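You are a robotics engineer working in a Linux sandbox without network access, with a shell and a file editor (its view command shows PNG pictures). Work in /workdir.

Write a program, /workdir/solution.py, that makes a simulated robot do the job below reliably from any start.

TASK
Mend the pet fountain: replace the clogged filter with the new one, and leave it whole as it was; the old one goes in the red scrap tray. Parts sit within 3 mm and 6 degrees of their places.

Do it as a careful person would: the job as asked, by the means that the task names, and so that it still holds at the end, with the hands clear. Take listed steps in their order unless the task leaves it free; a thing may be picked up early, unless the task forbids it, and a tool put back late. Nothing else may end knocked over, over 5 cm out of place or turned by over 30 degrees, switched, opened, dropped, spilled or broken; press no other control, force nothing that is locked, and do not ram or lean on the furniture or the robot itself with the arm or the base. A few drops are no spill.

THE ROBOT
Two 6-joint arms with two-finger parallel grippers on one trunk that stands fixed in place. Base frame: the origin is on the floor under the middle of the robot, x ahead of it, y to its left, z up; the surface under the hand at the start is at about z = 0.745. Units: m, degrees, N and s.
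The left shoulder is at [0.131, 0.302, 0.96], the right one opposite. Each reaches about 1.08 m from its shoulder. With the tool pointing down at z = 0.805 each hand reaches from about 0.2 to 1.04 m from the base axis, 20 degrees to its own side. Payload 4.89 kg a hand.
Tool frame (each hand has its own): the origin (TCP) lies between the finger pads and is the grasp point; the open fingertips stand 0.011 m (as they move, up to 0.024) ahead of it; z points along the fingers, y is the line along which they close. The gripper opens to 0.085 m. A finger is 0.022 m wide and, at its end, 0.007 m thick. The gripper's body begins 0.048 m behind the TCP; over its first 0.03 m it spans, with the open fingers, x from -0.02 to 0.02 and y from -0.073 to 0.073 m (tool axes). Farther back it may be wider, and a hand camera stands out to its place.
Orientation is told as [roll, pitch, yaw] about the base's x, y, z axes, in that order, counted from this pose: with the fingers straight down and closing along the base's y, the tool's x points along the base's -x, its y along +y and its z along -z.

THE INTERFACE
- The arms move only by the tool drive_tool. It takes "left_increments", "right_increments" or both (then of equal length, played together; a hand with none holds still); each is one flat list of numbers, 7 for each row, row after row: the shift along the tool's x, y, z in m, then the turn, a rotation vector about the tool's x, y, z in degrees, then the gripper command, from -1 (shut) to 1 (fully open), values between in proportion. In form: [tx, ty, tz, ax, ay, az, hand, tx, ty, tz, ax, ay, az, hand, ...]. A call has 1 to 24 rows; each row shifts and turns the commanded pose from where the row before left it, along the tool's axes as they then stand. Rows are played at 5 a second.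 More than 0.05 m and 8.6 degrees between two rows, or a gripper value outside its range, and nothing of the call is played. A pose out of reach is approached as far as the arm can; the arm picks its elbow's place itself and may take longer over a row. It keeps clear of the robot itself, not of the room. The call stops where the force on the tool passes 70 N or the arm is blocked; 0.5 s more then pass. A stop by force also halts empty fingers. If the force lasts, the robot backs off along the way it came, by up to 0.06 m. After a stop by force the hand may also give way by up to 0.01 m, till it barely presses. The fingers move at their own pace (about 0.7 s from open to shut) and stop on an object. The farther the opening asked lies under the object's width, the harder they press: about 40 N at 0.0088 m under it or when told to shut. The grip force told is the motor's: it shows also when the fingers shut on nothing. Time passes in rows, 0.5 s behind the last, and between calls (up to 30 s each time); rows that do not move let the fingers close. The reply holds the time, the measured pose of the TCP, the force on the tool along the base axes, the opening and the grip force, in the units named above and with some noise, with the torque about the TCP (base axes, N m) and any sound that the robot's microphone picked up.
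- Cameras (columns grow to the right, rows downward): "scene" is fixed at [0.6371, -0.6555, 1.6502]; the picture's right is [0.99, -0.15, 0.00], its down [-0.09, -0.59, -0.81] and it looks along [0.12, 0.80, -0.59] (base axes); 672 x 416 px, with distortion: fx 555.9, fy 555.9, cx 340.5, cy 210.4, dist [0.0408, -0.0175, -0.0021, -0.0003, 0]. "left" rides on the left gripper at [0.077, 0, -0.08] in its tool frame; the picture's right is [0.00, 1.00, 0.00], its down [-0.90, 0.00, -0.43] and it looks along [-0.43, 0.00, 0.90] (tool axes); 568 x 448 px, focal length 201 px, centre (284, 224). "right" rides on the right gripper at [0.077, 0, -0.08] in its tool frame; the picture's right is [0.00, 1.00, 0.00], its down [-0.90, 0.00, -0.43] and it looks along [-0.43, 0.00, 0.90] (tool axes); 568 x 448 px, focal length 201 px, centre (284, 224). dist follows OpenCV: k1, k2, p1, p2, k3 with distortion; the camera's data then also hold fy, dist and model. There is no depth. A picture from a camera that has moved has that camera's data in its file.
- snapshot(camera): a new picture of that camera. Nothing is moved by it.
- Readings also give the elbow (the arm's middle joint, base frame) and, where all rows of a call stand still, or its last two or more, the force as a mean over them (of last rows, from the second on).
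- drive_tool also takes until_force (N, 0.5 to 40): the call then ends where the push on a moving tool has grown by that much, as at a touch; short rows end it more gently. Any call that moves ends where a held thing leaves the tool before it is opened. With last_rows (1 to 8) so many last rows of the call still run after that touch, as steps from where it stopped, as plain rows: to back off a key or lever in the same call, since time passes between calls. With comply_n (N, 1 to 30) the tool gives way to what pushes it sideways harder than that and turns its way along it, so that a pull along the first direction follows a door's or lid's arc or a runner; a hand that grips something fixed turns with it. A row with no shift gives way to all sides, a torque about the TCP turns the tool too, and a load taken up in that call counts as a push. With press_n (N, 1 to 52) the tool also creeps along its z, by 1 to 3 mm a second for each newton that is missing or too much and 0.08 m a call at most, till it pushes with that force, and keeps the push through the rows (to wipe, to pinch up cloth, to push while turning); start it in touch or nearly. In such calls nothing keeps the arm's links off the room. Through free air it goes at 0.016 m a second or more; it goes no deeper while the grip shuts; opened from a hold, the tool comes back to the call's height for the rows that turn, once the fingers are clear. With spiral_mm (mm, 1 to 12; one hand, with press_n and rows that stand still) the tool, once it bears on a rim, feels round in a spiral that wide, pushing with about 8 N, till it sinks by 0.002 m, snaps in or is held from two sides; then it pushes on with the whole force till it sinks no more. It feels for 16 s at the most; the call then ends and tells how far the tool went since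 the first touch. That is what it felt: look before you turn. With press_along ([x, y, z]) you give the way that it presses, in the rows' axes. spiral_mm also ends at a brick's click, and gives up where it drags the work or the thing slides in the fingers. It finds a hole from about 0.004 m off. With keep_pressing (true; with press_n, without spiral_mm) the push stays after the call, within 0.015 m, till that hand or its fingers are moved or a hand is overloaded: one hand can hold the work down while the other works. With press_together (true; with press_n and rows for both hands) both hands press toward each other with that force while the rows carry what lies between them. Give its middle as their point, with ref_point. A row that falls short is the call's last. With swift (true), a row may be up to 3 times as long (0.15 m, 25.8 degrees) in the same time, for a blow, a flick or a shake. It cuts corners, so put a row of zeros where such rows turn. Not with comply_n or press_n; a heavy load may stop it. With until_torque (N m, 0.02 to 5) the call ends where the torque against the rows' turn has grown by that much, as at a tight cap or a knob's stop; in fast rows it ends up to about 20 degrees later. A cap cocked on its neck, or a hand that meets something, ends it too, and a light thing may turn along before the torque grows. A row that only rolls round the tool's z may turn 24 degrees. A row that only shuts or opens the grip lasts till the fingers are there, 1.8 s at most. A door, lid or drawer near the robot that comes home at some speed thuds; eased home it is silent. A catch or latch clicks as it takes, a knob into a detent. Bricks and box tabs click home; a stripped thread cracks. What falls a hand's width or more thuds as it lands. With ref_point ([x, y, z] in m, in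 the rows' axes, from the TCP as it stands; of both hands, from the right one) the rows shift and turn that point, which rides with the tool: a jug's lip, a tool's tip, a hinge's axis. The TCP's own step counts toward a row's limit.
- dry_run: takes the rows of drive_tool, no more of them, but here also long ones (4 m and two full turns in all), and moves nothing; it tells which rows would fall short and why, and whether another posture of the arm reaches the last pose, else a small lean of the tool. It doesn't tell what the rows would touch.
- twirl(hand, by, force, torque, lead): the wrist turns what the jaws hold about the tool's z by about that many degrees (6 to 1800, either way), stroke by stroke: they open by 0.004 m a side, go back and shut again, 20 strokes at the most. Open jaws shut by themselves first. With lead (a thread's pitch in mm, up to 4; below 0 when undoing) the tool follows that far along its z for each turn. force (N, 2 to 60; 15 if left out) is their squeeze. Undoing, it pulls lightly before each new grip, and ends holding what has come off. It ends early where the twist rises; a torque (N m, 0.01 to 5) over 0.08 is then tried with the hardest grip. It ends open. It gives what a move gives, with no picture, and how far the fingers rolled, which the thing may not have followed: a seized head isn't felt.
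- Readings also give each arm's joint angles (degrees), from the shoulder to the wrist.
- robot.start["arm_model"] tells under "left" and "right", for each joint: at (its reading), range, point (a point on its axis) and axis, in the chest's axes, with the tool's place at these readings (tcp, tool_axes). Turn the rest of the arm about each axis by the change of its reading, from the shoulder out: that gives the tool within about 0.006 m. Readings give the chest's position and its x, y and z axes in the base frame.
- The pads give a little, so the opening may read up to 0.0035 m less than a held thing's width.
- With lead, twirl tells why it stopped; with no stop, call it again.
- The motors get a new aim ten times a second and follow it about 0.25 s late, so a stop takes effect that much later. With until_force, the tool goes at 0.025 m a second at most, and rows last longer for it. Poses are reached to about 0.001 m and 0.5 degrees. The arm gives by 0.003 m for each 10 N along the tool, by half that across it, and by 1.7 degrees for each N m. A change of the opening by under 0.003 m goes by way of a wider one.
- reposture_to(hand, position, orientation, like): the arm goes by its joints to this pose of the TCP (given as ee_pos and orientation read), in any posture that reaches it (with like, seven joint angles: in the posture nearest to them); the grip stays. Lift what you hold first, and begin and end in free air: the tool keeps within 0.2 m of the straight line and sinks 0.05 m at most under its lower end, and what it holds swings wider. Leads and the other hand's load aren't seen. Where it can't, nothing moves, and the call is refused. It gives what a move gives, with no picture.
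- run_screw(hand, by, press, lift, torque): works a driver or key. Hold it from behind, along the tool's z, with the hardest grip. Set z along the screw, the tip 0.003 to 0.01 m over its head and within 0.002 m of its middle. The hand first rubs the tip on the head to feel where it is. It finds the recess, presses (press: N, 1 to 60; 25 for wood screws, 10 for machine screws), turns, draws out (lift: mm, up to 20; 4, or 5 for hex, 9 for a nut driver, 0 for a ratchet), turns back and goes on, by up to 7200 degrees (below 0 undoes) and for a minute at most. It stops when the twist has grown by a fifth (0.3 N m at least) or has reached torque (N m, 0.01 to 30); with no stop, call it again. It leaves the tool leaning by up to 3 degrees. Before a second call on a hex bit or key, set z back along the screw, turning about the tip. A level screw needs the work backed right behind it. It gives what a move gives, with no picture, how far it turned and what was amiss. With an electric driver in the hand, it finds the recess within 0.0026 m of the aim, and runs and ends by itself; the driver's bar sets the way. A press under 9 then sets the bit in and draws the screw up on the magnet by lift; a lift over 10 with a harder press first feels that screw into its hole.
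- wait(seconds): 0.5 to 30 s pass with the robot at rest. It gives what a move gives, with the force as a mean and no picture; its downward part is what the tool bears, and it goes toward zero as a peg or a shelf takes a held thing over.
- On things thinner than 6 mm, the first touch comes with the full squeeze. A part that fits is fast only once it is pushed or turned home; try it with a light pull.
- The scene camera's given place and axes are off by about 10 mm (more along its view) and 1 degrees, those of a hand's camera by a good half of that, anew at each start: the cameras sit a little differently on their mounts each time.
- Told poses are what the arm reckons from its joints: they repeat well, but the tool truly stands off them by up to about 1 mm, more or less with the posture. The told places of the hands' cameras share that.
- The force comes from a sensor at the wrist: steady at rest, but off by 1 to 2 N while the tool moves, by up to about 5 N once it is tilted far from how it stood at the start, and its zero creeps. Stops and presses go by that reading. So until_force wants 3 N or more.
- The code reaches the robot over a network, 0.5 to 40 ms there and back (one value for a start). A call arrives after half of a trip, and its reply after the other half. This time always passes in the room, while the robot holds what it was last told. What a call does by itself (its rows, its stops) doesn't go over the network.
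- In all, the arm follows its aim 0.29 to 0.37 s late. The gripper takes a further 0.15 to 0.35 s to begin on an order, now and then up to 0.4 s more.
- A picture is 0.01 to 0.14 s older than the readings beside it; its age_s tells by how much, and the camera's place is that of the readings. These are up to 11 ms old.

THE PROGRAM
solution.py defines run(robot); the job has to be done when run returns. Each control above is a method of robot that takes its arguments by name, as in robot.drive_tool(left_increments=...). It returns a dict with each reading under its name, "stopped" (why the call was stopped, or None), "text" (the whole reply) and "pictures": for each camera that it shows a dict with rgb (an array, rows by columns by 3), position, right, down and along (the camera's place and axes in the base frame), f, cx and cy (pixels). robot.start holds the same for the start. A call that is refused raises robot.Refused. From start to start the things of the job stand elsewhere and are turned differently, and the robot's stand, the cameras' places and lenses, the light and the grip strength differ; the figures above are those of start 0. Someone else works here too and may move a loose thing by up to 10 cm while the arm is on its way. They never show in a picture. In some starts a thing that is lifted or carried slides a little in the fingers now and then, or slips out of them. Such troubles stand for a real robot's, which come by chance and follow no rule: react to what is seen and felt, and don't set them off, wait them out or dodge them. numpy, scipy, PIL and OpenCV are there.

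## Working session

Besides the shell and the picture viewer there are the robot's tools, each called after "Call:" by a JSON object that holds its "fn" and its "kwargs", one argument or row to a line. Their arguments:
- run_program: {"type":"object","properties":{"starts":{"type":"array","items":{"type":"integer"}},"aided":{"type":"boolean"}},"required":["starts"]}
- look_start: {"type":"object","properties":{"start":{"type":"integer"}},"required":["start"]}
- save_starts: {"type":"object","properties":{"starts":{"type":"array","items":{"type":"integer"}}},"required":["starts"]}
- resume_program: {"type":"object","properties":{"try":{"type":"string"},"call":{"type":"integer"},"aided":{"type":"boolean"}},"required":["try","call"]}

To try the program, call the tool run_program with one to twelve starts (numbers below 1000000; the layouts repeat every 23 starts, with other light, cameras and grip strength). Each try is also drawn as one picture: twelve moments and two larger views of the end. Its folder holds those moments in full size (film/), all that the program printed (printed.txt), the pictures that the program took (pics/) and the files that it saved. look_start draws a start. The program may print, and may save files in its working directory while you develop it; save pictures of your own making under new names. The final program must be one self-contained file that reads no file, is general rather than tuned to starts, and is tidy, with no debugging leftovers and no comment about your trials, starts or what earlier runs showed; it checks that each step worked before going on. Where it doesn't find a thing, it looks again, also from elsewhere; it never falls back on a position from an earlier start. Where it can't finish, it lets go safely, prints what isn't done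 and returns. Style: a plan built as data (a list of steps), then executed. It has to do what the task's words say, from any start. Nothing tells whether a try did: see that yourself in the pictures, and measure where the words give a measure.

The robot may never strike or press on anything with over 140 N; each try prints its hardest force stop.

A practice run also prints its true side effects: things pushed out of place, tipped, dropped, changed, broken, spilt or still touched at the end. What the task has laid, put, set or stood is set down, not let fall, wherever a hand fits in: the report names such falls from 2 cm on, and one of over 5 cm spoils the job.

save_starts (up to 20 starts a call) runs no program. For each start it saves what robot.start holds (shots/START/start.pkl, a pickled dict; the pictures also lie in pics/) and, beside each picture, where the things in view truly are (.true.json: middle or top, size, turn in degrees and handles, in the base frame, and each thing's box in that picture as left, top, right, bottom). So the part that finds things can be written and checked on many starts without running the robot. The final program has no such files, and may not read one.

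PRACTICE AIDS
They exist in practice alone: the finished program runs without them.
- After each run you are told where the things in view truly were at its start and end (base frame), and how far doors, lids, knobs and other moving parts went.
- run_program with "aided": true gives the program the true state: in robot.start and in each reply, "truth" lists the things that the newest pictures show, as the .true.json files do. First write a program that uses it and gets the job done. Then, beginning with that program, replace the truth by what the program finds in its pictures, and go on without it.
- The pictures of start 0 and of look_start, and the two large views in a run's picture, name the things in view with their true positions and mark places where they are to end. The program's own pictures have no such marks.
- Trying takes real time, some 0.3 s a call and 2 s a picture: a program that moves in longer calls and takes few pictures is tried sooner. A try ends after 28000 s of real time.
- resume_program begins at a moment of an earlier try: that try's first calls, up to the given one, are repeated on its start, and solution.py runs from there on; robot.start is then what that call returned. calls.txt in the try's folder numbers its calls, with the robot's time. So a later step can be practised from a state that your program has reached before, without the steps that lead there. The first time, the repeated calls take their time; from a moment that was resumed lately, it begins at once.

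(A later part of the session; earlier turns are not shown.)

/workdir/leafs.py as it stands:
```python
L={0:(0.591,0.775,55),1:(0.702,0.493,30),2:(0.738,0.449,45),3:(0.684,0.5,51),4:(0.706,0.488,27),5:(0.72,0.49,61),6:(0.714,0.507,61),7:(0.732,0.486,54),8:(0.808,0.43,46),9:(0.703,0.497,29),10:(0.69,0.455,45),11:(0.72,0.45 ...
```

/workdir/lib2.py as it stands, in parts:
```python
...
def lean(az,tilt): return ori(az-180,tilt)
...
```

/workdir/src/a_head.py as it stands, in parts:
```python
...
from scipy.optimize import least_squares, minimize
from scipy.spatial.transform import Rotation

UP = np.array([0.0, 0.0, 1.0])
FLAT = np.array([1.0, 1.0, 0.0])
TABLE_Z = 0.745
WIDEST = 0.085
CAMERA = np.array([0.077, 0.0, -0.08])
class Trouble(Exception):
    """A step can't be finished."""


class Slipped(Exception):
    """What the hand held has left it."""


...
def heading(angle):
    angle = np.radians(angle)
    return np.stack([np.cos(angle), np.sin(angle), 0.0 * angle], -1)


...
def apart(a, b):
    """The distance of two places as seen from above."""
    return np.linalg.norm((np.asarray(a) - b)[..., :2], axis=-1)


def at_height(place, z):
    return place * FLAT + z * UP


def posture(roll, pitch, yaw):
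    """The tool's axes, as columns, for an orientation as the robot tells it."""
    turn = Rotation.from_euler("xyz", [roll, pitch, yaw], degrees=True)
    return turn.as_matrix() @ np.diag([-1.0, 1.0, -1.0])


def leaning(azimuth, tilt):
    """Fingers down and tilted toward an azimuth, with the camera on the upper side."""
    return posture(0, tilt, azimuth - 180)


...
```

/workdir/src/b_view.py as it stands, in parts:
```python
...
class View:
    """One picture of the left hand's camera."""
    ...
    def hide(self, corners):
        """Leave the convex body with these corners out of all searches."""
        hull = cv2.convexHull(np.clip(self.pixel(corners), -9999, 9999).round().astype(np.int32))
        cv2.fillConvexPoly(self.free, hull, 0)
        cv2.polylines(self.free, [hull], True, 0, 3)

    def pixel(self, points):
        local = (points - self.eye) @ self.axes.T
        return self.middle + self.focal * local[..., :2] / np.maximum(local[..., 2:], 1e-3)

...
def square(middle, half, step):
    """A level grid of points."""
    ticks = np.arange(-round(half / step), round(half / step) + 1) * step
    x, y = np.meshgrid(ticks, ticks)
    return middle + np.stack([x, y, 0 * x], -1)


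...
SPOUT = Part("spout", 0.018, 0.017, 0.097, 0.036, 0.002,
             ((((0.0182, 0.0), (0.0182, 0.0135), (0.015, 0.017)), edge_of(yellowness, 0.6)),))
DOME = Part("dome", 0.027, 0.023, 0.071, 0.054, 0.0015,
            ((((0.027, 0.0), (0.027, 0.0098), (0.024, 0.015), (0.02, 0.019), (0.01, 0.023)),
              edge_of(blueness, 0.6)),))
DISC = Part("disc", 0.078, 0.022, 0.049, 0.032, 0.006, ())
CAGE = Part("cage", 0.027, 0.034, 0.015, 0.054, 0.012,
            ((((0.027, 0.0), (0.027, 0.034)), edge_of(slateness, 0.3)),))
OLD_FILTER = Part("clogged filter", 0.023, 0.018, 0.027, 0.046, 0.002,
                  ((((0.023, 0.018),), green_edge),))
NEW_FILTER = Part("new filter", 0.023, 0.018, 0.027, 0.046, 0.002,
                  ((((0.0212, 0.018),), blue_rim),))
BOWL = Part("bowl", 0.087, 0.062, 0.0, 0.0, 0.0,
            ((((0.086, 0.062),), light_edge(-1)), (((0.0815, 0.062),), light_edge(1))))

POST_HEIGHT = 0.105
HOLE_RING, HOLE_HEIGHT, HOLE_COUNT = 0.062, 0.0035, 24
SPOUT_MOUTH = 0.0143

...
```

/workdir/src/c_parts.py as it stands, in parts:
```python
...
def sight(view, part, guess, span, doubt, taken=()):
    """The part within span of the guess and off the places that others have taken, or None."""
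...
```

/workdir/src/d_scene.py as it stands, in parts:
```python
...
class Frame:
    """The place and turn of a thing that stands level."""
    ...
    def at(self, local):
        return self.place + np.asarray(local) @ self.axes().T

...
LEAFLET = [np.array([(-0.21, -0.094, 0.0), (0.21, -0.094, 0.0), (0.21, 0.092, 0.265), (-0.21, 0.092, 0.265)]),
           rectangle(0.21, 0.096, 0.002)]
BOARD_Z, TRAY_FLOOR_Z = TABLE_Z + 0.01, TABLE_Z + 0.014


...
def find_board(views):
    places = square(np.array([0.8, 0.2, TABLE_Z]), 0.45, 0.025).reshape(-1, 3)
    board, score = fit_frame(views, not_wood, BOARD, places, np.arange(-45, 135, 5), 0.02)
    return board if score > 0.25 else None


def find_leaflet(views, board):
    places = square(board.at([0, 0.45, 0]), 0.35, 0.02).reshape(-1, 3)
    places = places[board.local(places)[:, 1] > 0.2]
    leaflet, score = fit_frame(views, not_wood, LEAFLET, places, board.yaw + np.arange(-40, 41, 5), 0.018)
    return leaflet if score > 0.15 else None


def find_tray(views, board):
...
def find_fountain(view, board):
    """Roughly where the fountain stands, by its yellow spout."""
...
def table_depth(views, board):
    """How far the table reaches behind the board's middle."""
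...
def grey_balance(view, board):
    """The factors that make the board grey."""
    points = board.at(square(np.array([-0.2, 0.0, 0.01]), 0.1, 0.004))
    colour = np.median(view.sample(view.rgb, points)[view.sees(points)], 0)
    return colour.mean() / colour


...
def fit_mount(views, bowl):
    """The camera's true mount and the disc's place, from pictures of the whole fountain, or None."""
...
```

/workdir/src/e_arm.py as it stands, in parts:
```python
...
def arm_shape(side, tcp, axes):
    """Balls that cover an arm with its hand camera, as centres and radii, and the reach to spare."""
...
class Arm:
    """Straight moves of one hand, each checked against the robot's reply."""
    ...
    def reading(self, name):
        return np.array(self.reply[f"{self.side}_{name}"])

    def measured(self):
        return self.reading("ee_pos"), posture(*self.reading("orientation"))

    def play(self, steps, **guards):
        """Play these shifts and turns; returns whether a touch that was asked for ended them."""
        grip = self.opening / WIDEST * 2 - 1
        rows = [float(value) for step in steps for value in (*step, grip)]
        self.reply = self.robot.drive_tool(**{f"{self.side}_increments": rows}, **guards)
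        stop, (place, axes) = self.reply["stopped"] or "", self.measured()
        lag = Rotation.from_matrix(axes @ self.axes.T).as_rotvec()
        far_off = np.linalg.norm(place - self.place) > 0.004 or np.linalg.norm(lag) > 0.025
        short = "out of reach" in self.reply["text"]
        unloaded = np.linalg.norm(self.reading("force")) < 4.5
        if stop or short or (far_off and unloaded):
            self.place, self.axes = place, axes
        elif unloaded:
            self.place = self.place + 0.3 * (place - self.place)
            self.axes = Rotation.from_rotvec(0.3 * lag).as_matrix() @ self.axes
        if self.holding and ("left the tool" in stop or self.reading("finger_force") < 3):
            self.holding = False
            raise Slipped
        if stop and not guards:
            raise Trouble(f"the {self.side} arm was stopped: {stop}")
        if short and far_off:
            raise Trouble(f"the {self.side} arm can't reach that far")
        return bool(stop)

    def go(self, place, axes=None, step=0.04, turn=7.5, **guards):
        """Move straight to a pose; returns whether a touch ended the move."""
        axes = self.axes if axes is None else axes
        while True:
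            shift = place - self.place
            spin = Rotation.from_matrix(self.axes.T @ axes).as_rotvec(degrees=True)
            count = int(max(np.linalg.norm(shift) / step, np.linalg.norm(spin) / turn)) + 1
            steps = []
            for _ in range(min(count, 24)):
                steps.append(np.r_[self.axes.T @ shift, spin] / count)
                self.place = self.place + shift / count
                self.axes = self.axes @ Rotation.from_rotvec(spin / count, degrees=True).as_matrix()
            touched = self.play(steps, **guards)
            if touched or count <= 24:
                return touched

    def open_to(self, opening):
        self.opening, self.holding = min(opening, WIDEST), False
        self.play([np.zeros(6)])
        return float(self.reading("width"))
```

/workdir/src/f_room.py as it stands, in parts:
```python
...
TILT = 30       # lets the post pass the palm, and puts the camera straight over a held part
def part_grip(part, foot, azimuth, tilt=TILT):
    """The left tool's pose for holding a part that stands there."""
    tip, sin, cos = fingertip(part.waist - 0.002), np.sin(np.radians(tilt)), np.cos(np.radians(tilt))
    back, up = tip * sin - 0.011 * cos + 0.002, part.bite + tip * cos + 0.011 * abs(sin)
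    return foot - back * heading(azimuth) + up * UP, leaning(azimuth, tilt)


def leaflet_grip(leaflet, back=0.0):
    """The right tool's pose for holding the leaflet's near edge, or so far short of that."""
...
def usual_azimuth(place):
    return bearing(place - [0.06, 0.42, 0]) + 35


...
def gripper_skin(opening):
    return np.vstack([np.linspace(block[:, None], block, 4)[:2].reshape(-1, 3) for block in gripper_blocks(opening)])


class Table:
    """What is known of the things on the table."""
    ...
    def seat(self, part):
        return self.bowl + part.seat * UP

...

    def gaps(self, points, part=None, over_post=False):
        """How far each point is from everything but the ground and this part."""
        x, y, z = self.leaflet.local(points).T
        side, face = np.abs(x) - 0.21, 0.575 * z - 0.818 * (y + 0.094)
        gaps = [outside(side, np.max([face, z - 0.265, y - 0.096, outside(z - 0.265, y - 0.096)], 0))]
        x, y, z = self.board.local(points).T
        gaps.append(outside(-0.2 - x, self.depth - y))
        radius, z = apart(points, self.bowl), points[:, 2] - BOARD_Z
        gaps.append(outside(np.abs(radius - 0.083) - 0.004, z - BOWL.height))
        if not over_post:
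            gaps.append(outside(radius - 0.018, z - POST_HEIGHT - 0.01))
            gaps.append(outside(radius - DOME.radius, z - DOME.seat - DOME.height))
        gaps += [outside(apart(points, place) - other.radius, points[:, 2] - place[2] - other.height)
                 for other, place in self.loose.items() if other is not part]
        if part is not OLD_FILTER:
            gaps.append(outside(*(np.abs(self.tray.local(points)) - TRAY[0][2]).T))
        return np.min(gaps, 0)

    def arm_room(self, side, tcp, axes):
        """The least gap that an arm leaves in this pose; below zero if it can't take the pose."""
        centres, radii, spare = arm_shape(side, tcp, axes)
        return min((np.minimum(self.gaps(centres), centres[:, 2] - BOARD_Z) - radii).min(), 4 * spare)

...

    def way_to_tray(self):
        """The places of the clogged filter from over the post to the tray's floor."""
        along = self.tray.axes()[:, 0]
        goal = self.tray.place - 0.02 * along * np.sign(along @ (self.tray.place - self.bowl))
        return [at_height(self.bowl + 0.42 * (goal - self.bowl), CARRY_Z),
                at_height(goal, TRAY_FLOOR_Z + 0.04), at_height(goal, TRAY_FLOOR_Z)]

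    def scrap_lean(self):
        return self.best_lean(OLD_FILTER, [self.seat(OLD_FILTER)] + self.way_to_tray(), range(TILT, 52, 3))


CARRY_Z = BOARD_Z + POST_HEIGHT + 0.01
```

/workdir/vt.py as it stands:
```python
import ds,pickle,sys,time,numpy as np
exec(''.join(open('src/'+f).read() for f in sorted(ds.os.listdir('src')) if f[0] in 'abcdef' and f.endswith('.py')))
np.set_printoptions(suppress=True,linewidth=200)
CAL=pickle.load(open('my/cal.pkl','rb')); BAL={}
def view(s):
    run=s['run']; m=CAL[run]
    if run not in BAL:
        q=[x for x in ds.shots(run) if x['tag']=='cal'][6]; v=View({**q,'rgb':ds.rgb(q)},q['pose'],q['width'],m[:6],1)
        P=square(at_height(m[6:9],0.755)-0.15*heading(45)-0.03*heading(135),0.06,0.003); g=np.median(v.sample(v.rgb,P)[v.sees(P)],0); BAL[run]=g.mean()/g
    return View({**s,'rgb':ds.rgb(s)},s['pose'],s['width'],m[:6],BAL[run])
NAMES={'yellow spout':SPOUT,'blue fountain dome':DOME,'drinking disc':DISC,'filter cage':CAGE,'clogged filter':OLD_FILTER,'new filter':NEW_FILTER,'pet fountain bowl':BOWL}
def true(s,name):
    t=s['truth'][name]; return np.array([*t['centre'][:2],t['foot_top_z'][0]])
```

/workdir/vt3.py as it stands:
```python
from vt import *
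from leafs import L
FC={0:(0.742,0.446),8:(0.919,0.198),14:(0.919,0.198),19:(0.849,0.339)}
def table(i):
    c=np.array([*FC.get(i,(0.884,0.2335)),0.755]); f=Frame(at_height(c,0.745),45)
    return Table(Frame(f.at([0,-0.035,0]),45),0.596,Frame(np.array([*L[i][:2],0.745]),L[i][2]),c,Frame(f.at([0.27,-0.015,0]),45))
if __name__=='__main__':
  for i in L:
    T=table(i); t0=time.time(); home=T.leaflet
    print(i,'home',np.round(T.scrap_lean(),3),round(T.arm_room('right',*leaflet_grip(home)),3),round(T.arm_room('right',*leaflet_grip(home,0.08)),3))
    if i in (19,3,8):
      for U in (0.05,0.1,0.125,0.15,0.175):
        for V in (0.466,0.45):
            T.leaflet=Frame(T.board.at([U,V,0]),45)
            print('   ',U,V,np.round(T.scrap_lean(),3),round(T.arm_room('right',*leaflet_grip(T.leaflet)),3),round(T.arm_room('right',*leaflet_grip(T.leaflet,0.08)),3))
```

```bash
cd /workdir && python - <<'EOF'
s=open('src/b_view.py').read()
a=s.index('        hull = cv2.convexHull('); b=s.index('    def pixel')
s=s[:a]+'''        points = np.linspace(corners[:, None], corners, 12).reshape(-1, 3)
        points = points[(points - self.eye) @ self.axes[2] > 0.015]
        if len(points):
            hull = cv2.convexHull(self.pixel(points).round().astype(np.int32))
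            cv2.fillConvexPoly(self.free, hull, 0)
            cv2.polylines(self.free, [hull], True, 0, 3)

'''+s[b:]
s=s.replace("POST_HEIGHT = 0.105\n","POST_HEIGHT = 0.105\nCARRY_Z = BOARD_Z + POST_HEIGHT + 0.01\n")
open('src/b_view.py','w').write(s)
s=open('src/d_scene.py').read()
s=s.replace("BOARD_Z, TRAY_FLOOR_Z = TABLE_Z + 0.01, TABLE_Z + 0.014\n","")
open('src/d_scene.py','w').write(s)
s=open('src/a_head.py').read()
s=s.replace("TABLE_Z = 0.745\n","TABLE_Z, BOARD_Z, TRAY_FLOOR_Z = 0.745, 0.755, 0.759\n")
s=s.replace('''    """A step can't be finished."""''','''    """The job can't be finished."""''')
s=s.replace('''class Slipped(Exception):
    """What the hand held has left it."""''','''class Setback(Exception):
    """A step went wrong in a way that another try may mend."""''')
s=s.replace("from scipy.spatial.transform import Rotation\n","from scipy.spatial.transform import Rotation, Slerp\n")
open('src/a_head.py','w').write(s)
s=open('src/e_arm.py').read()
s=s.replace("raise Slipped",'raise Setback("it slipped out of the fingers")')
open('src/e_arm.py','w').write(s)

s=open('src/f_room.py').read()
a=s.index('    def arm_room'); b=s.index('    def way_to_tray')
s=s[:a]+'''    def room(self, side, tcp, axes, skin, part=None):
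        """The least gap that an arm leaves, with more weight for its gripper; below zero if out of reach."""
        centres, radii, spare = arm_shape(side, tcp, axes)
        over_post = part is not None and apart(tcp, self.bowl) < 0.02
        gaps = self.gaps(np.vstack([centres, tcp + skin @ axes.T]), part, over_post)
        arm = np.minimum(gaps[:len(radii)], centres[:, 2] - BOARD_Z) - radii
        return min(arm.min(), 2.5 * gaps[len(radii):].min(initial=1), 4 * spare)

    def room_on_way(self, start, end):
        shares = np.linspace(0, 1, 8)
        turns = Slerp([0, 1], Rotation.from_matrix([start[1], end[1]]))(shares).as_matrix()
        skin = gripper_skin(WIDEST)
        return min(self.room("left", tcp, axes, skin) for tcp, axes in zip(np.linspace(start[0], end[0], 8), turns))

    def best_lean(self, part, feet, tilts=(TILT,)):
        """The most room that the left arm can have with the part at all these places, and its lean."""
        skin, usual = gripper_skin(part.waist + 0.022), usual_azimuth(feet[0])
        options = []
        for tilt in tilts:
            for azimuth in usual + np.r_[-24:15:3, 15:150:10]:
                room = min(self.room("left", *part_grip(part, foot, azimuth, tilt), skin, part) for foot in feet)
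                oddness = abs(azimuth - usual) + 4 * abs(tilt - TILT)
                options.append((min(room, 0.03) - oddness * 3e-5, room, azimuth, tilt))
        return max(options)[1:]

    def free_spot(self, part):
        """A level place for a part, on the board's near half or on the table behind that."""
        local = square(np.array([-0.17, 0.1, 0]), 0.26, 0.01).reshape(-1, 3)
        along, back, margin = local[:, 0], local[:, 1], part.radius + 0.01
        on_board = (along > margin - 0.33) & (np.abs(back) < 0.16 - margin)
        behind = (along > margin - 0.27) & (back > 0.16 + margin)
        spots = self.board.at(local[(on_board | behind) & (along < -0.03)])
        spots = spots[apart(spots, self.bowl) > BOWL.radius]
        gaps = self.gaps(spots, part) - part.radius
        if part is not DISC and DISC not in self.loose:
            gaps = np.minimum(gaps, apart(spots, self.free_spot(DISC)) - DISC.radius - part.radius)
        worth = np.minimum(gaps, 0.05) - 0.03 * apart(spots, self.bowl)
        for index in np.argsort(-worth)[:60:3]:
            spot = self.ground(spots[index])
            if gaps[index] > 0.004 and self.best_lean(part, [spot])[0] > 0.02:
                return spot
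        raise Trouble(f"there is no room to set the {part.name} down")

'''+s[b:]
s=s.replace('''range(TILT, 52, 3))


CARRY_Z = BOARD_Z + POST_HEIGHT + 0.01
''','''range(TILT, 46, 3))

    def leaflet_siding(self):
        """Where the leaflet leaves the left arm its way to the tray, within the right arm's reach."""
        def worth(leaflet):
            trial = Table(self.board, self.depth, leaflet, self.bowl, self.tray)
            return min(trial.scrap_lean()[0], trial.room("right", *leaflet_grip(leaflet), np.empty((0, 3))), 0.03)

        places = [self.board.at([along, self.depth - 0.135, 0]) for along in (0.05, 0.1, 0.125, 0.15, 0.17)]
        return max((Frame(place, self.board.yaw) for place in places), key=worth)
''')
open('src/f_room.py','w').write(s)
EOF
cat > src/g_job.py <<'EOF'

# ---------------------------------------------------------------- the job

HIGH_Z, CLEAR_Z = 1.2, 0.915
RIGHT_REST = np.array([0.45, -0.3, 1.05])
# Places of the hand, and its azimuth, for a first look at the table.
LOOKOUTS = [((0.55, 0.12), 45), ((0.5, 0.35), 50), ((0.55, -0.05), 30)]
# Azimuth from the usual one, tilt, distance, and where the fountain is in the picture.
CALIBRATION_SHOTS = [(0, 30, 0.4, 0, -0.3), (0, 50, 0.27, 0, 0), (0, 30, 0.2, 0, 0), (0, 10, 0.24, 0, 0.1),
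                     (40, 25, 0.22, 0.1, 0), (70, 0, 0.24, 0.35, 0), (145, -20, 0.24, 0.3, 0),
                     (120, -5, 0.25, 0, 0)]
# Places over the board, in its frame, from which to look for a part.
STATIONS = [(-0.28, -0.03), (-0.08, 0.0), (-0.22, 0.22), (-0.42, -0.08), (0.08, 0.0), (-0.15, -0.12)]


def hanging(part):
    """How far below a part something may hang: the cage tends to cling to the disc."""
    return CAGE.height if part is DISC else 0.0


class Mender:
    def __init__(self, robot):
        self.robot = robot
        self.left, self.right = Arm(robot, "left"), Arm(robot, "right")
        self.mount, self.balance = np.zeros(6), 1.0
        self.table = self.leaflet_home = None
        self.part = None                # the part that the left hand took last,
        self.hold = np.zeros(3)         # its foot in the tool's frame,
        self.tilt = TILT                # and the hand's tilt that keeps it level

    # ------------------------------------------------------------ looking

    def snapshot(self):
        picture = self.robot.snapshot(camera="left")["pictures"]["left"]
        return View(picture, self.left.measured(), self.left.reading("width"), self.mount, self.balance)

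    def look(self):
        """A view without the leaflet, which shows drawings of the parts, and without a held part."""
        view = self.snapshot()
        if self.left.holding:
            self.feel_hold(view)
            rim = self.held_foot() + SPOKES[::6] * (self.part.radius + 0.001)
            view.hide(np.vstack([rim, rim + self.part.height * UP]))
        view.hide(self.table.leaflet.at(np.vstack(LEAFLET)))
        return view

    def held_foot(self):
        tcp, axes = self.left.measured()
        return tcp + axes @ self.hold

    def feel_hold(self, view):
        seen = sight(view, self.part, self.held_foot(), 0.015, 0.002)
        if seen:
            tcp, axes = self.left.measured()
            self.hold = axes.T @ (seen.place - tcp)

    def spot_bowl(self, view):
        """Follow the bowl; returns whether it was seen."""
        seen = sight(view, BOWL, self.table.bowl, 0.01, 0.0005) or sight(view, BOWL, self.table.bowl, 0.13, 0.0005)
        if seen:
            self.table.bowl = at_height(seen.place, self.table.bowl[2])
        return bool(seen)

    def overlook(self, which):
        """A view of the board and the leaflet from above."""
        along, back, turn = [(-0.2, 0.1, 20), (-0.33, 0.3, 5)][which]
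        board = self.table.board
        self.travel(at_height(board.at([along, back, 0]), HIGH_Z), leaning(board.yaw + turn, 32))
        return self.snapshot()

    def spot_leaflet(self):
        for which in (1, 0):
            leaflet = find_leaflet([self.overlook(which)], self.table.board)
            if leaflet:
                self.table.leaflet = leaflet
                return leaflet
        raise Setback("the leaflet isn't to be seen")

    def search(self, part):
        """Look for a part from one station after another."""
        table = self.table
        for along, back in STATIONS:
            middle = table.board.at([along, back, 0.01])
            pose = part_grip(part, middle + 0.22 * UP, usual_azimuth(middle))
            if table.room("left", *pose, gripper_skin(WIDEST)) < 0.015:
                continue
            self.travel(*pose)
            view = self.look()
            self.spot_bowl(view)
            guesses = [(middle, 0.25), (middle + hanging(part) * UP, 0.25),
                       (table.seat(DISC), 0.09), (table.seat(part), 0.02)]
            found = [seen for guess, span in guesses if (seen := sight(view, part, guess, span, 0.006))]
            if found:
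                return max(found, key=lambda seen: seen.quality).place
        raise Trouble(f"the {part.name} isn't to be found")

    def locate(self, part, tilt=TILT):
        """Hover over a part till it is seen at rest; returns its place."""
        table = self.table
        for _ in range(8):
            guess = table.loose.get(part, table.seat(part))
            self.travel(*part_grip(part, guess + 0.11 * UP, table.best_lean(part, [guess], [tilt])[1], tilt))
            view = self.look()
            if part not in table.loose:
                self.spot_bowl(view)
            expected = table.loose.get(part, table.seat(part))
            seen = sight(view, part, expected, 0.02, 0.004) or sight(view, part, expected, 0.13, 0.004)
            place = table.note(part, seen.place if seen else self.search(part))
            if seen and apart(place, guess) < 0.004:
                return place
        raise Setback(f"the {part.name} doesn't come to rest")

    # ------------------------------------------------------------ moving

    def travel(self, place, axes):
        """Take the empty left hand to a pose, over all that is on the way."""
        arm = self.left
        if apart(arm.place, place) > 0.015 or np.abs(arm.axes - axes).max() > 0.1:
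            ways = [((at_height(arm.place, max(arm.place[2], z)), arm.axes),
                     (at_height(place, max(place[2], z)), axes)) for z in (CLEAR_Z, 1.05, HIGH_Z)]
            for pose in max(ways, key=lambda way: min(self.table.room_on_way(*way), 0.02)):
                arm.go(*pose)
        arm.go(place, axes)

    def carry(self, foot, azimuth=None, step=0.03, **guards):
        """Move the held part, level, to a place; returns whether a touch ended the move."""
        axes = self.left.axes if azimuth is None else leaning(azimuth, self.tilt)
        return self.left.go(foot - axes @ self.hold, axes, step, **guards)

    def lift(self):
        self.carry(at_height(self.left.place + self.left.axes @ self.hold, CARRY_Z + hanging(self.part)), step=0.015)

    def pick(self, part, tilt=TILT):
        """Grip a part wherever it is and lift it over the post's height."""
        table, arm = self.table, self.left
        if not arm.holding:
            arm.opening = min(part.waist + 0.022, WIDEST)
            foot = self.locate(part, tilt)
            room, azimuth, _ = table.best_lean(part, [foot], [tilt])
            if room <= 0:
                raise Trouble(f"the hand can't get at the {part.name}")
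            for height, guards in ((0.045, {}), (0.0, {"step": 0.005, "until_force": 6})):
                if arm.go(*part_grip(part, foot + height * UP, azimuth, tilt), **guards):
                    arm.go(arm.place + 0.05 * UP)
                    raise Setback(f"the fingers met something by the {part.name}")
                seen = sight(self.look(), part, foot, 0.015, 0.003)
                if not seen or apart(seen.place, foot) > 0.004:
                    raise Setback(f"the {part.name} has moved")
                foot = table.note(part, seen.place)
            tcp, axes = arm.measured()
            width = arm.open_to(part.waist - 0.009)
            if abs(width - part.waist + 0.001) > 0.004 or arm.reading("finger_force") < 10:
                arm.open_to(part.waist + 0.022)
                raise Setback(f"the fingers didn't shut on the {part.name}")
            self.part, self.hold, self.tilt = part, axes.T @ (foot - tcp) * [1, 0, 1], tilt
            arm.holding, table.loose[part] = True, foot
        self.lift()

    def lower(self, part):
        """Bring the held part down on a free spot; returns where it touched."""
        spot = self.table.free_spot(part)
        self.carry(at_height(spot, CARRY_Z + hanging(part)), self.table.best_lean(part, [spot], [self.tilt])[1])
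        self.look()
        self.carry(spot + (hanging(part) + 0.012) * UP, step=0.02)
        if not self.carry(spot - 0.012 * UP, step=0.004, until_force=3):
            raise Setback(f"the {part.name} met no ground")
        return self.held_foot()

    def let_go(self, part):
        """Open and rise; returns where the part is seen to stand."""
        foot = self.table.note(part, self.held_foot())
        self.left.open_to(part.waist + 0.02)
        self.left.go(self.left.place + 0.08 * UP, step=0.02)
        seen = sight(self.look(), part, foot, 0.02, 0.004)
        if not seen:
            self.table.loose[part] = foot
            raise Setback(f"the {part.name} doesn't stand where it was put")
        self.table.note(part, seen.place)
        return seen.place

    def slide_on(self, part):
        """Slide the held part down the post to its seat."""
        table, over = self.table, CARRY_Z + hanging(part)
        azimuth = table.best_lean(part, [table.seat(part)])[1]
        for side in (0, 40, -40):
            self.carry(at_height(table.bowl, over) - (part.radius + 0.05) * heading(azimuth + side), azimuth)
            if self.spot_bowl(self.look()):
                break
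        else:
            raise Setback("the bowl isn't to be seen")
        self.carry(at_height(table.bowl, over), azimuth)
        for _ in range(5):
            view = self.look()
            if part is not DISC:
                self.spot_bowl(view)
            error = (table.bowl - self.held_foot()) * FLAT
            self.left.go(self.left.place + error)
            if np.linalg.norm(error) < 0.001:
                break
        drop = self.held_foot()[2] - table.seat(part)[2]
        self.left.go(self.left.place - (drop + 0.008) * UP, step=0.004, until_force=15 if part is SPOUT else 8)
        if self.held_foot()[2] > table.seat(part)[2] + 0.003:
            self.lift()
            raise Setback(f"the {part.name} didn't slide down the post")
        place = self.let_go(part)
        if part in table.loose:
            raise Setback(f"the {part.name} isn't in its seat")
        return place

    def slide_leaflet(self, goal):
        """Take the leaflet by its near edge with the right hand and slide it along the table."""
        table, arm = self.table, self.right
        start = self.spot_leaflet()
        arm.opening = 0.05
        tcp, axes = leaflet_grip(start, 0.08)
        arm.go(tcp + 0.05 * UP, axes)
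        try:
            arm.go(tcp, axes)
            if apart(start.place, self.spot_leaflet().place) > 0.01:
                raise Setback("the leaflet has moved")
            if arm.go(*leaflet_grip(start), step=0.005, until_force=6) or not 0.001 < arm.open_to(0) < 0.01:
                raise Setback("the fingers missed the leaflet's edge")
            arm.holding = True
            for share in (1 / 3, 2 / 3, 1):
                stage = Frame(start.place + share * (goal.place - start.place), start.yaw + share * (goal.yaw - start.yaw))
                if arm.go(*leaflet_grip(stage), step=0.005, turn=2, until_force=20):
                    raise Setback("the leaflet caught on something")
        finally:
            arm.open_to(0.05)
            arm.go(arm.place - 0.08 * arm.axes[:, 2], step=0.02)
            arm.go(arm.place + 0.05 * UP)
            arm.go(RIGHT_REST, posture(0, 0, 0))
        now = self.spot_leaflet()
        if apart(now.place, goal.place) > 0.025 or abs(now.yaw - goal.yaw) > 8:
            raise Setback("the leaflet didn't follow the hand")

    # ------------------------------------------------------------ the steps

    def first_look(self):
        self.right.go(RIGHT_REST)
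        self.left.go(at_height(self.left.place, HIGH_Z))
        for place, azimuth in LOOKOUTS:
            self.left.go(np.array([*place, HIGH_Z]), leaning(azimuth, 35))
            view = self.snapshot()
            board = find_board([view])
            leaflet = board and find_leaflet([view], board)
            if not leaflet:
                continue
            balance = grey_balance(view, board)
            view.rgb *= balance
            self.balance = self.balance * balance
            view.hide(leaflet.at(np.vstack(LEAFLET)))
            bowl, tray = find_fountain(view, board), find_tray([view], board)
            if bowl is not None and tray:
                return Table(board, table_depth([view], board), leaflet, bowl, tray)
        raise Trouble("the fountain, its board, the tray and the leaflet aren't all to be found")

    def survey(self):
        self.table = table = self.first_look()
        views = []
        for turn, tilt, distance, right, up in CALIBRATION_SHOTS:
            axes = leaning(usual_azimuth(table.bowl) + turn, tilt)
            sight_line = axes @ (np.array([-0.43, right, 0.9]) + up * np.array([0.9, 0, 0.43]))
            tcp = table.bowl + 0.085 * UP - distance * sight_line - axes @ CAMERA
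            if table.room("left", tcp, axes, gripper_skin(WIDEST)) > 0.02:
                self.travel(tcp, axes)
                views.append(self.look())
        calibration = fit_mount(views, table.bowl)
        if calibration is None:
            raise Setback("the camera couldn't be calibrated")
        self.mount, table.bowl = calibration[0], calibration[1] - DISC.seat * UP
        views = [self.overlook(which) for which in (0, 1)]
        table.board = find_board(views) or table.board
        table.leaflet = find_leaflet(views, table.board) or table.leaflet
        for view in views:
            view.hide(table.leaflet.at(np.vstack(LEAFLET)))
        table.tray = find_tray(views, table.board) or table.tray
        table.depth = table_depth(views, table.board)

    def clear_way(self):
        if self.leaflet_home or self.table.scrap_lean()[0] < 0.02:
            self.leaflet_home = self.leaflet_home or self.table.leaflet
            self.slide_leaflet(self.table.leaflet_siding())

    def find(self, part):
        self.table.note(part, self.search(part))

    def take_off(self, part):
        self.pick(part)
        self.lower(part)
        self.let_go(part)

    def take_off_cage(self):
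        table = self.table
        if CAGE not in table.loose:
            self.travel(*part_grip(CAGE, table.seat(CAGE) + 0.11 * UP, usual_azimuth(table.bowl)))
            view = self.look()
            self.spot_bowl(view)
            if sight(view, OLD_FILTER, table.seat(OLD_FILTER), 0.01, 0.002):
                table.loose[CAGE] = table.ground(table.loose[DISC])
                return
        self.take_off(CAGE)

    def scrap(self, part):
        table = self.table
        if not self.left.holding and table.in_tray(self.locate(part)):
            return
        self.pick(part, table.scrap_lean()[2])
        for stage in (0, 1, 1):
            room, azimuth, _ = table.best_lean(part, table.way_to_tray(), [self.tilt])
            if room <= 0:
                raise Trouble("the arm can't get to the tray")
            self.carry(table.way_to_tray()[stage], azimuth)
            table.tray = find_tray([self.look()], table.board) or table.tray
        half_way, _, floor = table.way_to_tray()
        if not self.carry(floor - 0.01 * UP, step=0.004, until_force=3) or self.held_foot()[2] > floor[2] + 0.006:
            raise Setback(f"the {part.name} didn't reach the tray's floor")
        foot = table.note(part, self.held_foot())
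        self.left.open_to(part.waist + 0.01)
        self.left.go(self.left.place - 0.05 * self.left.axes[:, 2] + 0.02 * UP, step=0.015)
        seen = sight(self.look(), part, foot, 0.03, 0.003)
        self.carry(half_way + 0.02 * UP)
        if not (seen and table.in_tray(seen.place)):
            raise Setback(f"the {part.name} isn't seen in the tray")

    def fit(self, part):
        if part in self.table.loose:
            self.pick(part)
            self.slide_on(part)

    def fit_cage(self):
        """The cage may stand under the disc; if it clings to that, both go on together."""
        table = self.table
        if self.left.holding:
            self.lower(self.part)
            self.let_go(self.part)
        disc = self.locate(DISC)
        if disc[2] > table.ground(disc)[2] + 0.02:
            self.pick(DISC)
            table.loose[CAGE] = table.ground(table.loose[DISC])
            disc = self.lower(DISC)
            if disc[2] > table.ground(disc)[2] + 0.02:
                table.loose[CAGE] = table.ground(disc)
                self.lift()
                if self.slide_on(DISC)[2] < table.seat(DISC)[2] - 0.0022:
                    raise Setback("the cage isn't under the disc")
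                del table.loose[CAGE]
                return
            self.let_go(DISC)
        self.fit(CAGE)

    def put_leaflet_back(self):
        if self.leaflet_home:
            self.slide_leaflet(self.leaflet_home)
            self.leaflet_home = None
        else:
            self.overlook(0)

    def withdraw(self):
        """Set down what is held, put the leaflet back if it has room, and clear the hands."""
        if self.left.holding:
            self.lift()
            self.lower(self.part)
            self.left.open_to(WIDEST)
        self.left.go(at_height(self.left.place, max(self.left.place[2], CLEAR_Z)))
        if self.table and all(self.table.ground(place)[2] == BOARD_Z for place in self.table.loose.values()):
            self.put_leaflet_back()


PLAN = [
    ("survey the table and calibrate the camera", Mender.survey),
    ("slide the leaflet out of the arm's way", Mender.clear_way),
    ("find the new filter", Mender.find, NEW_FILTER),
    ("take off the spout", Mender.take_off, SPOUT),
    ("take off the dome", Mender.take_off, DOME),
    ("take off the disc", Mender.take_off, DISC),
    ("take off the cage", Mender.take_off_cage),
    ("lay the clogged filter in the scrap tray", Mender.scrap, OLD_FILTER),
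    ("fit the new filter", Mender.fit, NEW_FILTER),
    ("fit the cage", Mender.fit_cage),
    ("fit the disc", Mender.fit, DISC),
    ("fit the dome", Mender.fit, DOME),
    ("push the spout home", Mender.fit, SPOUT),
    ("put the leaflet back", Mender.put_leaflet_back),
]
TRIES = 6


def carry_out(mender, words, action, *arguments):
    for _ in range(TRIES):
        try:
            return action(mender, *arguments)
        except Setback as setback:
            print(f"Again: {words}, as {setback}.")
    raise Trouble(f"{TRIES} tries have failed")


def run(robot):
    mender = Mender(robot)
    for number, step in enumerate(PLAN):
        try:
            carry_out(mender, *step)
        except (Trouble, robot.Refused) as trouble:
            print(f"Stopped, as {trouble}. Not done: " + "; ".join(words for words, *_ in PLAN[number:]) + ".")
            try:
                mender.withdraw()
            except (Trouble, Setback, robot.Refused) as trouble:
                print(f"Couldn't tidy up, as {trouble}.")
            return
    print("The fountain is whole, with the new filter; the clogged one lies in the scrap tray.")
EOF
python - <<'EOF'
import os; os.chdir('/workdir')
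s=open('src/f_room.py').read()
s=s.replace('''    def gaps(self''','''    def in_tray(self, place):
        return (np.abs(self.tray.local(place)) < [0.035, 0.025, 0.02]).all()

    def note(self, part, seen):
        """Record where a part is seen, with its height put right if it is near a known one."""
        if apart(seen, self.bowl) < 0.004 and abs(seen[2] - self.seat(part)[2]) < 0.005:
            self.loose.pop(part, None)
            return at_height(seen, self.seat(part)[2])
        ground = self.ground(seen)
        levels = [level for level in (ground, ground + CAGE.height * UP) if abs(level[2] - seen[2]) < 0.004]
        self.loose[part] = levels[0] if levels else seen
        return self.loose[part]

    def gaps(self''')
open('src/f_room.py','w').write(s)
s=open('src/e_arm.py').read()
s=s.replace('''            count = int(max(''','''            if np.linalg.norm(shift) < 0.0002 and np.linalg.norm(spin) < 0.1:
                return False
            count = int(max(''')
open('src/e_arm.py','w').write(s)
EOF
cat > build.sh <<'EOF'
#!/bin/sh
# build.sh [dev [extra.py]]
cd /workdir; cat src/*.py > solution.py
[ "$1" = dev ] && cat $2 harness.py >> solution.py
python -c "import solution" && wc -l solution.py
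EOF
chmod +x build.sh; ./build.sh dev; sed -i "s/if f\[0\] in 'abcdef'/if f[0] in 'abcdefg'/" vt.py
python - <<'EOF' | sed 's/np.float64//g; s/array//g'
import os; os.chdir('/workdir')
from vt3 import *
for i in (0,19,13,3,8,4,5,20):
    T=table(i); out=[]; t0=time.time()
    for turn, tilt, distance, right, up in CALIBRATION_SHOTS:
        axes = leaning(usual_azimuth(T.bowl) + turn, tilt)
        sl = axes @ (np.array([-0.43, right, 0.9]) + up * np.array([0.9, 0, 0.43]))
        tcp = T.bowl + 0.085 * UP - distance * sl - axes @ CAMERA
        out.append(round(T.room("left", tcp, axes, gripper_skin(WIDEST)),3))
    print(i,out,[round(T.room('left',at_height(T.board.at([a,b,0]),1.2),leaning(45+t,32),gripper_skin(WIDEST)),3) for a,b,t in [(-0.2, 0.1, 20), (-0.33, 0.3, 5)]],np.round(T.scrap_lean(),3))
    if T.scrap_lean()[0]<0.02: T.leaflet=T.leaflet_siding(); print('  siding',T.board.local(T.leaflet.place).round(3),np.round(T.scrap_lean(),3),'%.1fs'%(time.time()-t0))
    print('  stations',[round(T.room('left',*part_grip(SPOUT,m+0.22*UP,usual_azimuth(m)),gripper_skin(WIDEST)),3) for m in [T.board.at([a,b,0.01]) for a,b in STATIONS]])
    T.loose[NEW_FILTER]=T.board.at([-0.25,0.02,0.01]); t0=time.time()
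    for p in (SPOUT,DOME,DISC,CAGE):
        T.loose[p]=T.free_spot(p); print('     ',p.name,T.board.local(T.loose[p]).round(3),np.round(T.best_lean(p,[T.loose[p]]),3),end='')
    print(' %.1fs'%(time.time()-t0))
EOF
```

```text
1321 solution.py
0 [(0.2), (0.185), (0.132), (0.181), (0.152), (0.184), (0.174), (0.181)] [(0.258), (0.218)] [ 0.033 31.183 30.   ]
  stations [(0.257), (0.215), (0.177), (0.269), (0.186), (0.256)]
      spout [-0.13 -0.05  0.01] [ 0.073 24.03  30.   ]      dome [-0.06 -0.12  0.01] [ 0.032 31.451 30.   ]      disc [-0.18  0.25  0.  ] [ 0.075 42.183 30.   ]      cage [-0.16  0.08  0.01] [ 0.081 29.119 30.   ] 0.1s
19 [(0.113), (0.143), (0.131), (0.114), (0.146), (0.105), (0.132), (0.093)] [(0.195), (0.179)] [ 0.032 23.138 33.   ]
  stations [(0.2), (0.15), (0.134), (0.237), (0.119), (0.195)]
      spout [-0.13  0.12  0.01] [ 0.034 30.956 30.   ]      dome [-0.23  0.12  0.01] [ 0.065 17.042 30.   ]      disc [-0.16 -0.07  0.01] [ 0.077 15.313 30.   ]      cage [-0.23  0.21  0.  ] [ 0.041 21.584 30.   ] 0.1s
13 [(0.047), (0.09), (0.062), (0.045), (0.081), (0.03), (0.061), (0.021)] [(0.126), (0.161)] [ 0.017 34.247 39.   ]
  siding [0.1   0.461 0.   ] [ 0.032 22.247 33.   ] 1.7s
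  stations [(0.14), (0.082), (0.097), (0.189), (0.055), (0.138)]
      spout [-0.13 -0.05  0.01] [ 0.051 11.861 30.   ]      dome [-0.06 -0.12  0.01] [ 0.044 39.2   30.   ]      disc [-0.18  0.25  0.  ] [ 0.064 18.461 30.   ]      cage [-0.16  0.08  0.01] [ 0.081 13.476 30.   ] 0.1s
3 [(0.047), (0.09), (0.062), (0.045), (0.081), (0.03), (0.061), (0.021)] [(0.126), (0.161)] [-0.017 16.247 39.   ]
  siding [0.1   0.461 0.   ] [ 0.032 22.247 33.   ] 1.7s
  stations [(0.14), (0.082), (0.097), (0.189), (0.055), (0.138)]
      spout [-0.13 -0.05  0.01] [ 0.051 11.861 30.   ]      dome [-0.06 -0.12  0.01] [ 0.044 39.2   30.   ]      disc [-0.18  0.25  0.  ] [ 0.064 18.461 30.   ]      cage [-0.16  0.08  0.01] [ 0.081 13.476 30.   ] 0.1s
8 [(0.007), (0.053), (0.043), (0.026), (0.063), (0.008), (0.044), (-0.001)] [(0.112), (0.154)] [-0.045 17.51  33.   ]
  siding [0.15  0.461 0.   ] [ 0.018 17.51  39.   ] 1.7s
  stations [(0.13), (0.065), (0.085), (0.182), (0.037), (0.087)]
      spout [-0.13 -0.05  0.01] [ 0.049 10.669 30.   ]      dome [-0.06 -0.12  0.01] [ 0.022 19.009 30.   ]      disc [-0.15  0.25  0.  ] [ 0.047 18.672 30.   ]      cage [-0.16  0.08  0.01] [ 0.077 11.985 30.   ] 0.1s
4 [(0.047), (0.09), (0.062), (0.045), (0.081), (0.03), (0.061), (0.021)] [(0.126), (0.161)] [ 0.002 28.247 45.   ]
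  siding [0.1   0.461 0.   ] [ 0.032 22.247 33.   ] 1.7s
  stations [(0.14), (0.082), (0.097), (0.189), (0.055), (0.138)]
      spout [-0.13 -0.05  0.01] [ 0.051 11.861 30.   ]      dome [-0.06 -0.12  0.01] [ 0.044 39.2   30.   ]      disc [-0.18  0.25  0.  ] [ 0.064 18.461 30.   ]      cage [-0.16  0.08  0.01] [ 0.081 13.476 30.   ] 0.1s
5 [(0.047), (0.05), (0.062), (0.045), (0.081), (0.03), (0.061), (0.021)] [(0.126), (0.161)] [-0.034 22.247 33.   ]
  siding [0.1   0.461 0.   ] [ 0.032 22.247 33.   ] 1.7s
  stations [(0.14), (0.082), (0.097), (0.189), (0.055), (0.138)]
      spout [-0.13 -0.05  0.01] [ 0.051 11.861 30.   ]      dome [-0.06 -0.12  0.01] [ 0.044 39.2   30.   ]      disc [-0.18  0.25  0.  ] [ 0.064 18.461 30.   ]      cage [-0.16  0.08  0.01] [ 0.081 13.476 30.   ] 0.1s
20 [(0.047), (0.09), (0.062), (0.045), (0.081), (0.03), (0.061), (0.021)] [(0.126), (0.161)] [-0.03  25.247 36.   ]
  siding [0.1   0.461 0.   ] [ 0.032 22.247 33.   ] 1.7s
  stations [(0.14), (0.082), (0.097), (0.189), (0.055), (0.138)]
      spout [-0.13 -0.05  0.01] [ 0.051 11.861 30.   ]      dome [-0.06 -0.12  0.01] [ 0.044 39.2   30.   ]      disc [-0.18  0.25  0.  ] [ 0.064 18.461 30.   ]      cage [-0.16  0.08  0.01] [ 0.081 13.476 30.   ] 0.1s
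```

```bash
cd /workdir && python - <<'EOF'
s=open('src/g_job.py').read()
a=s.index('CALIBRATION_SHOTS ='); b=s.index('# Places over the board')
s=s[:a]+'''CALIBRATION_SHOTS = [(0, 30, 0.4, 0, 0.3), (0, 50, 0.27, 0, 0), (0, 30, 0.2, 0, 0), (0, 10, 0.24, 0, 0),
                     (40, 25, 0.22, 0.1, 0), (70, 0, 0.24, 0.4, 0.1), (145, -20, 0.24, 0.3, 0),
                     (145, -8, 0.25, 0.1, -0.1)]
'''+s[b:]
open('src/g_job.py','w').write(s)
s=open('src/f_room.py').read()
s=s.replace("worth = np.minimum(gaps, 0.05) - 0.03 * apart(spots, self.bowl)","worth = np.minimum(gaps, 0.05) - 0.03 * apart(spots, self.bowl) + 0.1 * np.minimum(self.board.local(spots)[:, 1], 0)")
open('src/f_room.py','w').write(s)
EOF
./build.sh dev; python - <<'EOF' | sed 's/np.float64//g; s/array//g'
import os; os.chdir('/workdir')
from vt3 import *
for i in (3,8):
    T=table(i); out=[]; t0=time.time()
    for turn, tilt, distance, right, up in CALIBRATION_SHOTS:
        axes = leaning(usual_azimuth(T.bowl) + turn, tilt)
        sl = axes @ (np.array([-0.43, right, 0.9]) + up * np.array([0.9, 0, 0.43]))
        tcp = T.bowl + 0.085 * UP - distance * sl - axes @ CAMERA
        out.append(round(T.room("left", tcp, axes, gripper_skin(WIDEST)),3))
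    print(out)
EOF
```

```text
1321 solution.py
[(0.109), (0.09), (0.062), (0.046), (0.081), (0.039), (0.061), (0.041)]
[(0.093), (0.053), (0.043), (0.028), (0.063), (0.018), (0.044), (0.021)]
```

Call:
{"fn": "run_program", "kwargs": {
  "starts": [3,8],
  "aided": true
}}

```text
start 3: the program ran to its end; ended at 83 s after 53 calls; force stops 0; side effects: none; picture: runs/019_start3/film.png
truly, at the start (base frame, m): new filter middle [0.667, 0.024, 0.764], turned -165.0 degrees; drinking disc middle [0.884, 0.234, 0.815], turned 45.0 degrees; blue fountain dome middle [0.884, 0.234, 0.837], turned 45.0 degrees; yellow spout middle [0.884, 0.234, 0.86], turned 45.0 degrees; pet scrap top [1.085, 0.414, 0.759], turned 45.0 degrees
truly, at the end (base frame, m): new filter middle [0.667, 0.024, 0.764], turned -165.0 degrees; drinking disc middle [0.884, 0.234, 0.815], turned 45.0 degrees; blue fountain dome middle [0.884, 0.234, 0.837], turned 45.0 degrees; yellow spout middle [0.884, 0.234, 0.86], turned 45.0 degrees; pet scrap top [1.085, 0.414, 0.759], turned 45.0 degrees
k/slide_leaflet [0.5047, 0.3932, 0.8583] F [0.0, 0.4, 7.9] w 0.0045 35.7 {'until_force': 20} 
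 47  72.0 r withdraw/put_leaflet_back/slide_leaflet [0.5352, 0.3618, 0.858] F [-1.1, 0.5, 6.6] w 0.004 35.8 {'until_force': 20} 
 48  74.7 r withdraw/put_leaflet_back/slide_leaflet [0.5666, 0.3307, 0.858] F [-2.0, 0.2, 9.0] w 0.0045 35.4 {'until_force': 20} 
 49  76.2 r withdraw/put_leaflet_back/slide_leaflet/open_to [0.5672, 0.3298, 0.855] F [1.6, -1.2, 1.0] w 0.0495 0.0  
 50  77.8 r withdraw/put_leaflet_back/slide_leaflet [0.5054, 0.2939, 0.8897] F [1.4, -1.2, 0.7] w 0.0495 0.1  
 51  78.9 r withdraw/put_leaflet_back/slide_leaflet [0.5056, 0.2941, 0.9398] F [0.7, -1.0, 0.6] w 0.0495 0.1  
 52  82.8 r withdraw/put_leaflet_back/slide_leaflet [0.4494, -0.3001, 1.0496] F [-0.2, -0.6, -0.4] w 0.0495 0.1  
      find_leaflet -> Frame(place=array([0.6767, 0.5048, 0.745 ]), yaw=49.20500510757422)

start 8: the program ran to its end; ended at 161 s after 121 calls; force stops 0; side effects: none; picture: runs/019_start8/film.png
truly, at the start (base frame, m): new filter middle [0.789, -0.128, 0.764], turned 132.0 degrees; drinking disc middle [0.919, 0.198, 0.815], turned 45.0 degrees; blue fountain dome middle [0.919, 0.198, 0.837], turned 45.0 degrees; yellow spout middle [0.919, 0.198, 0.86], turned 45.0 degrees; pet scrap top [1.121, 0.379, 0.759], turned 45.0 degrees
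truly, at the end (base frame, m): new filter middle [0.789, -0.128, 0.764], turned 132.0 degrees; drinking disc middle [0.766, 0.039, 0.8], turned 31.0 degrees; blue fountain dome middle [0.702, 0.216, 0.756], turned 42.0 degrees; yellow spout middle [0.779, 0.28, 0.754], turned 83.0 degrees; clogged filter middle [0.701, 0.328, 0.754], turned 80.0 degrees; pet scrap top [1.121, 0.379, 0.759], turned 45.0 degrees; pet fountain bowl middle [0.919, 0.198, 0.807], turned 45.0 degrees; pet fountain leaflet middle [0.711, 0.617, 0.878], turned 45.0 degrees; grey pet board middle [0.944, 0.174, 0.75], turned 45.0 degrees
arm can't get to the tray. Not done: lay the clogged filter in the scrap tray; fit the new filter; fit the cage; fit the disc; fit the dome; push the spout home; put the leaflet back.
115 150.9 l withdraw/lift/carry [1.0986, 0.3635, 0.8943] F [0.4, 0.6, -1.3] w 0.0453 42.2  
116 154.4 l withdraw/lower(clogged)/carry [0.6976, 0.3218, 0.8956] F [0.7, 0.8, -1.8] w 0.0443 39.5  
      sight clogged filter [0.702 0.328 0.871] 0.015 -> None
118 156.3 l withdraw/lower(clogged)/carry [0.698, 0.322, 0.7825] F [0.8, 0.6, -1.4] w 0.0443 39.2  
119 158.0 l withdraw/lower(clogged)/carry [0.6982, 0.3219, 0.7708] F [0.4, 1.2, -0.4] w 0.0443 38.7 {'until_force': 3} stopped in row 6 (left hand): the force on the tool changed by as much
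120 159.4 l withdraw/open_to [0.6981, 0.3219, 0.7707] F [0.1, 1.0, -1.6] w 0.0853 0.1  
121 160.9 l withdraw [0.6973, 0.3219, 0.9148] F [0.0, 1.1, -1.5] w 0.0853 0.0
```

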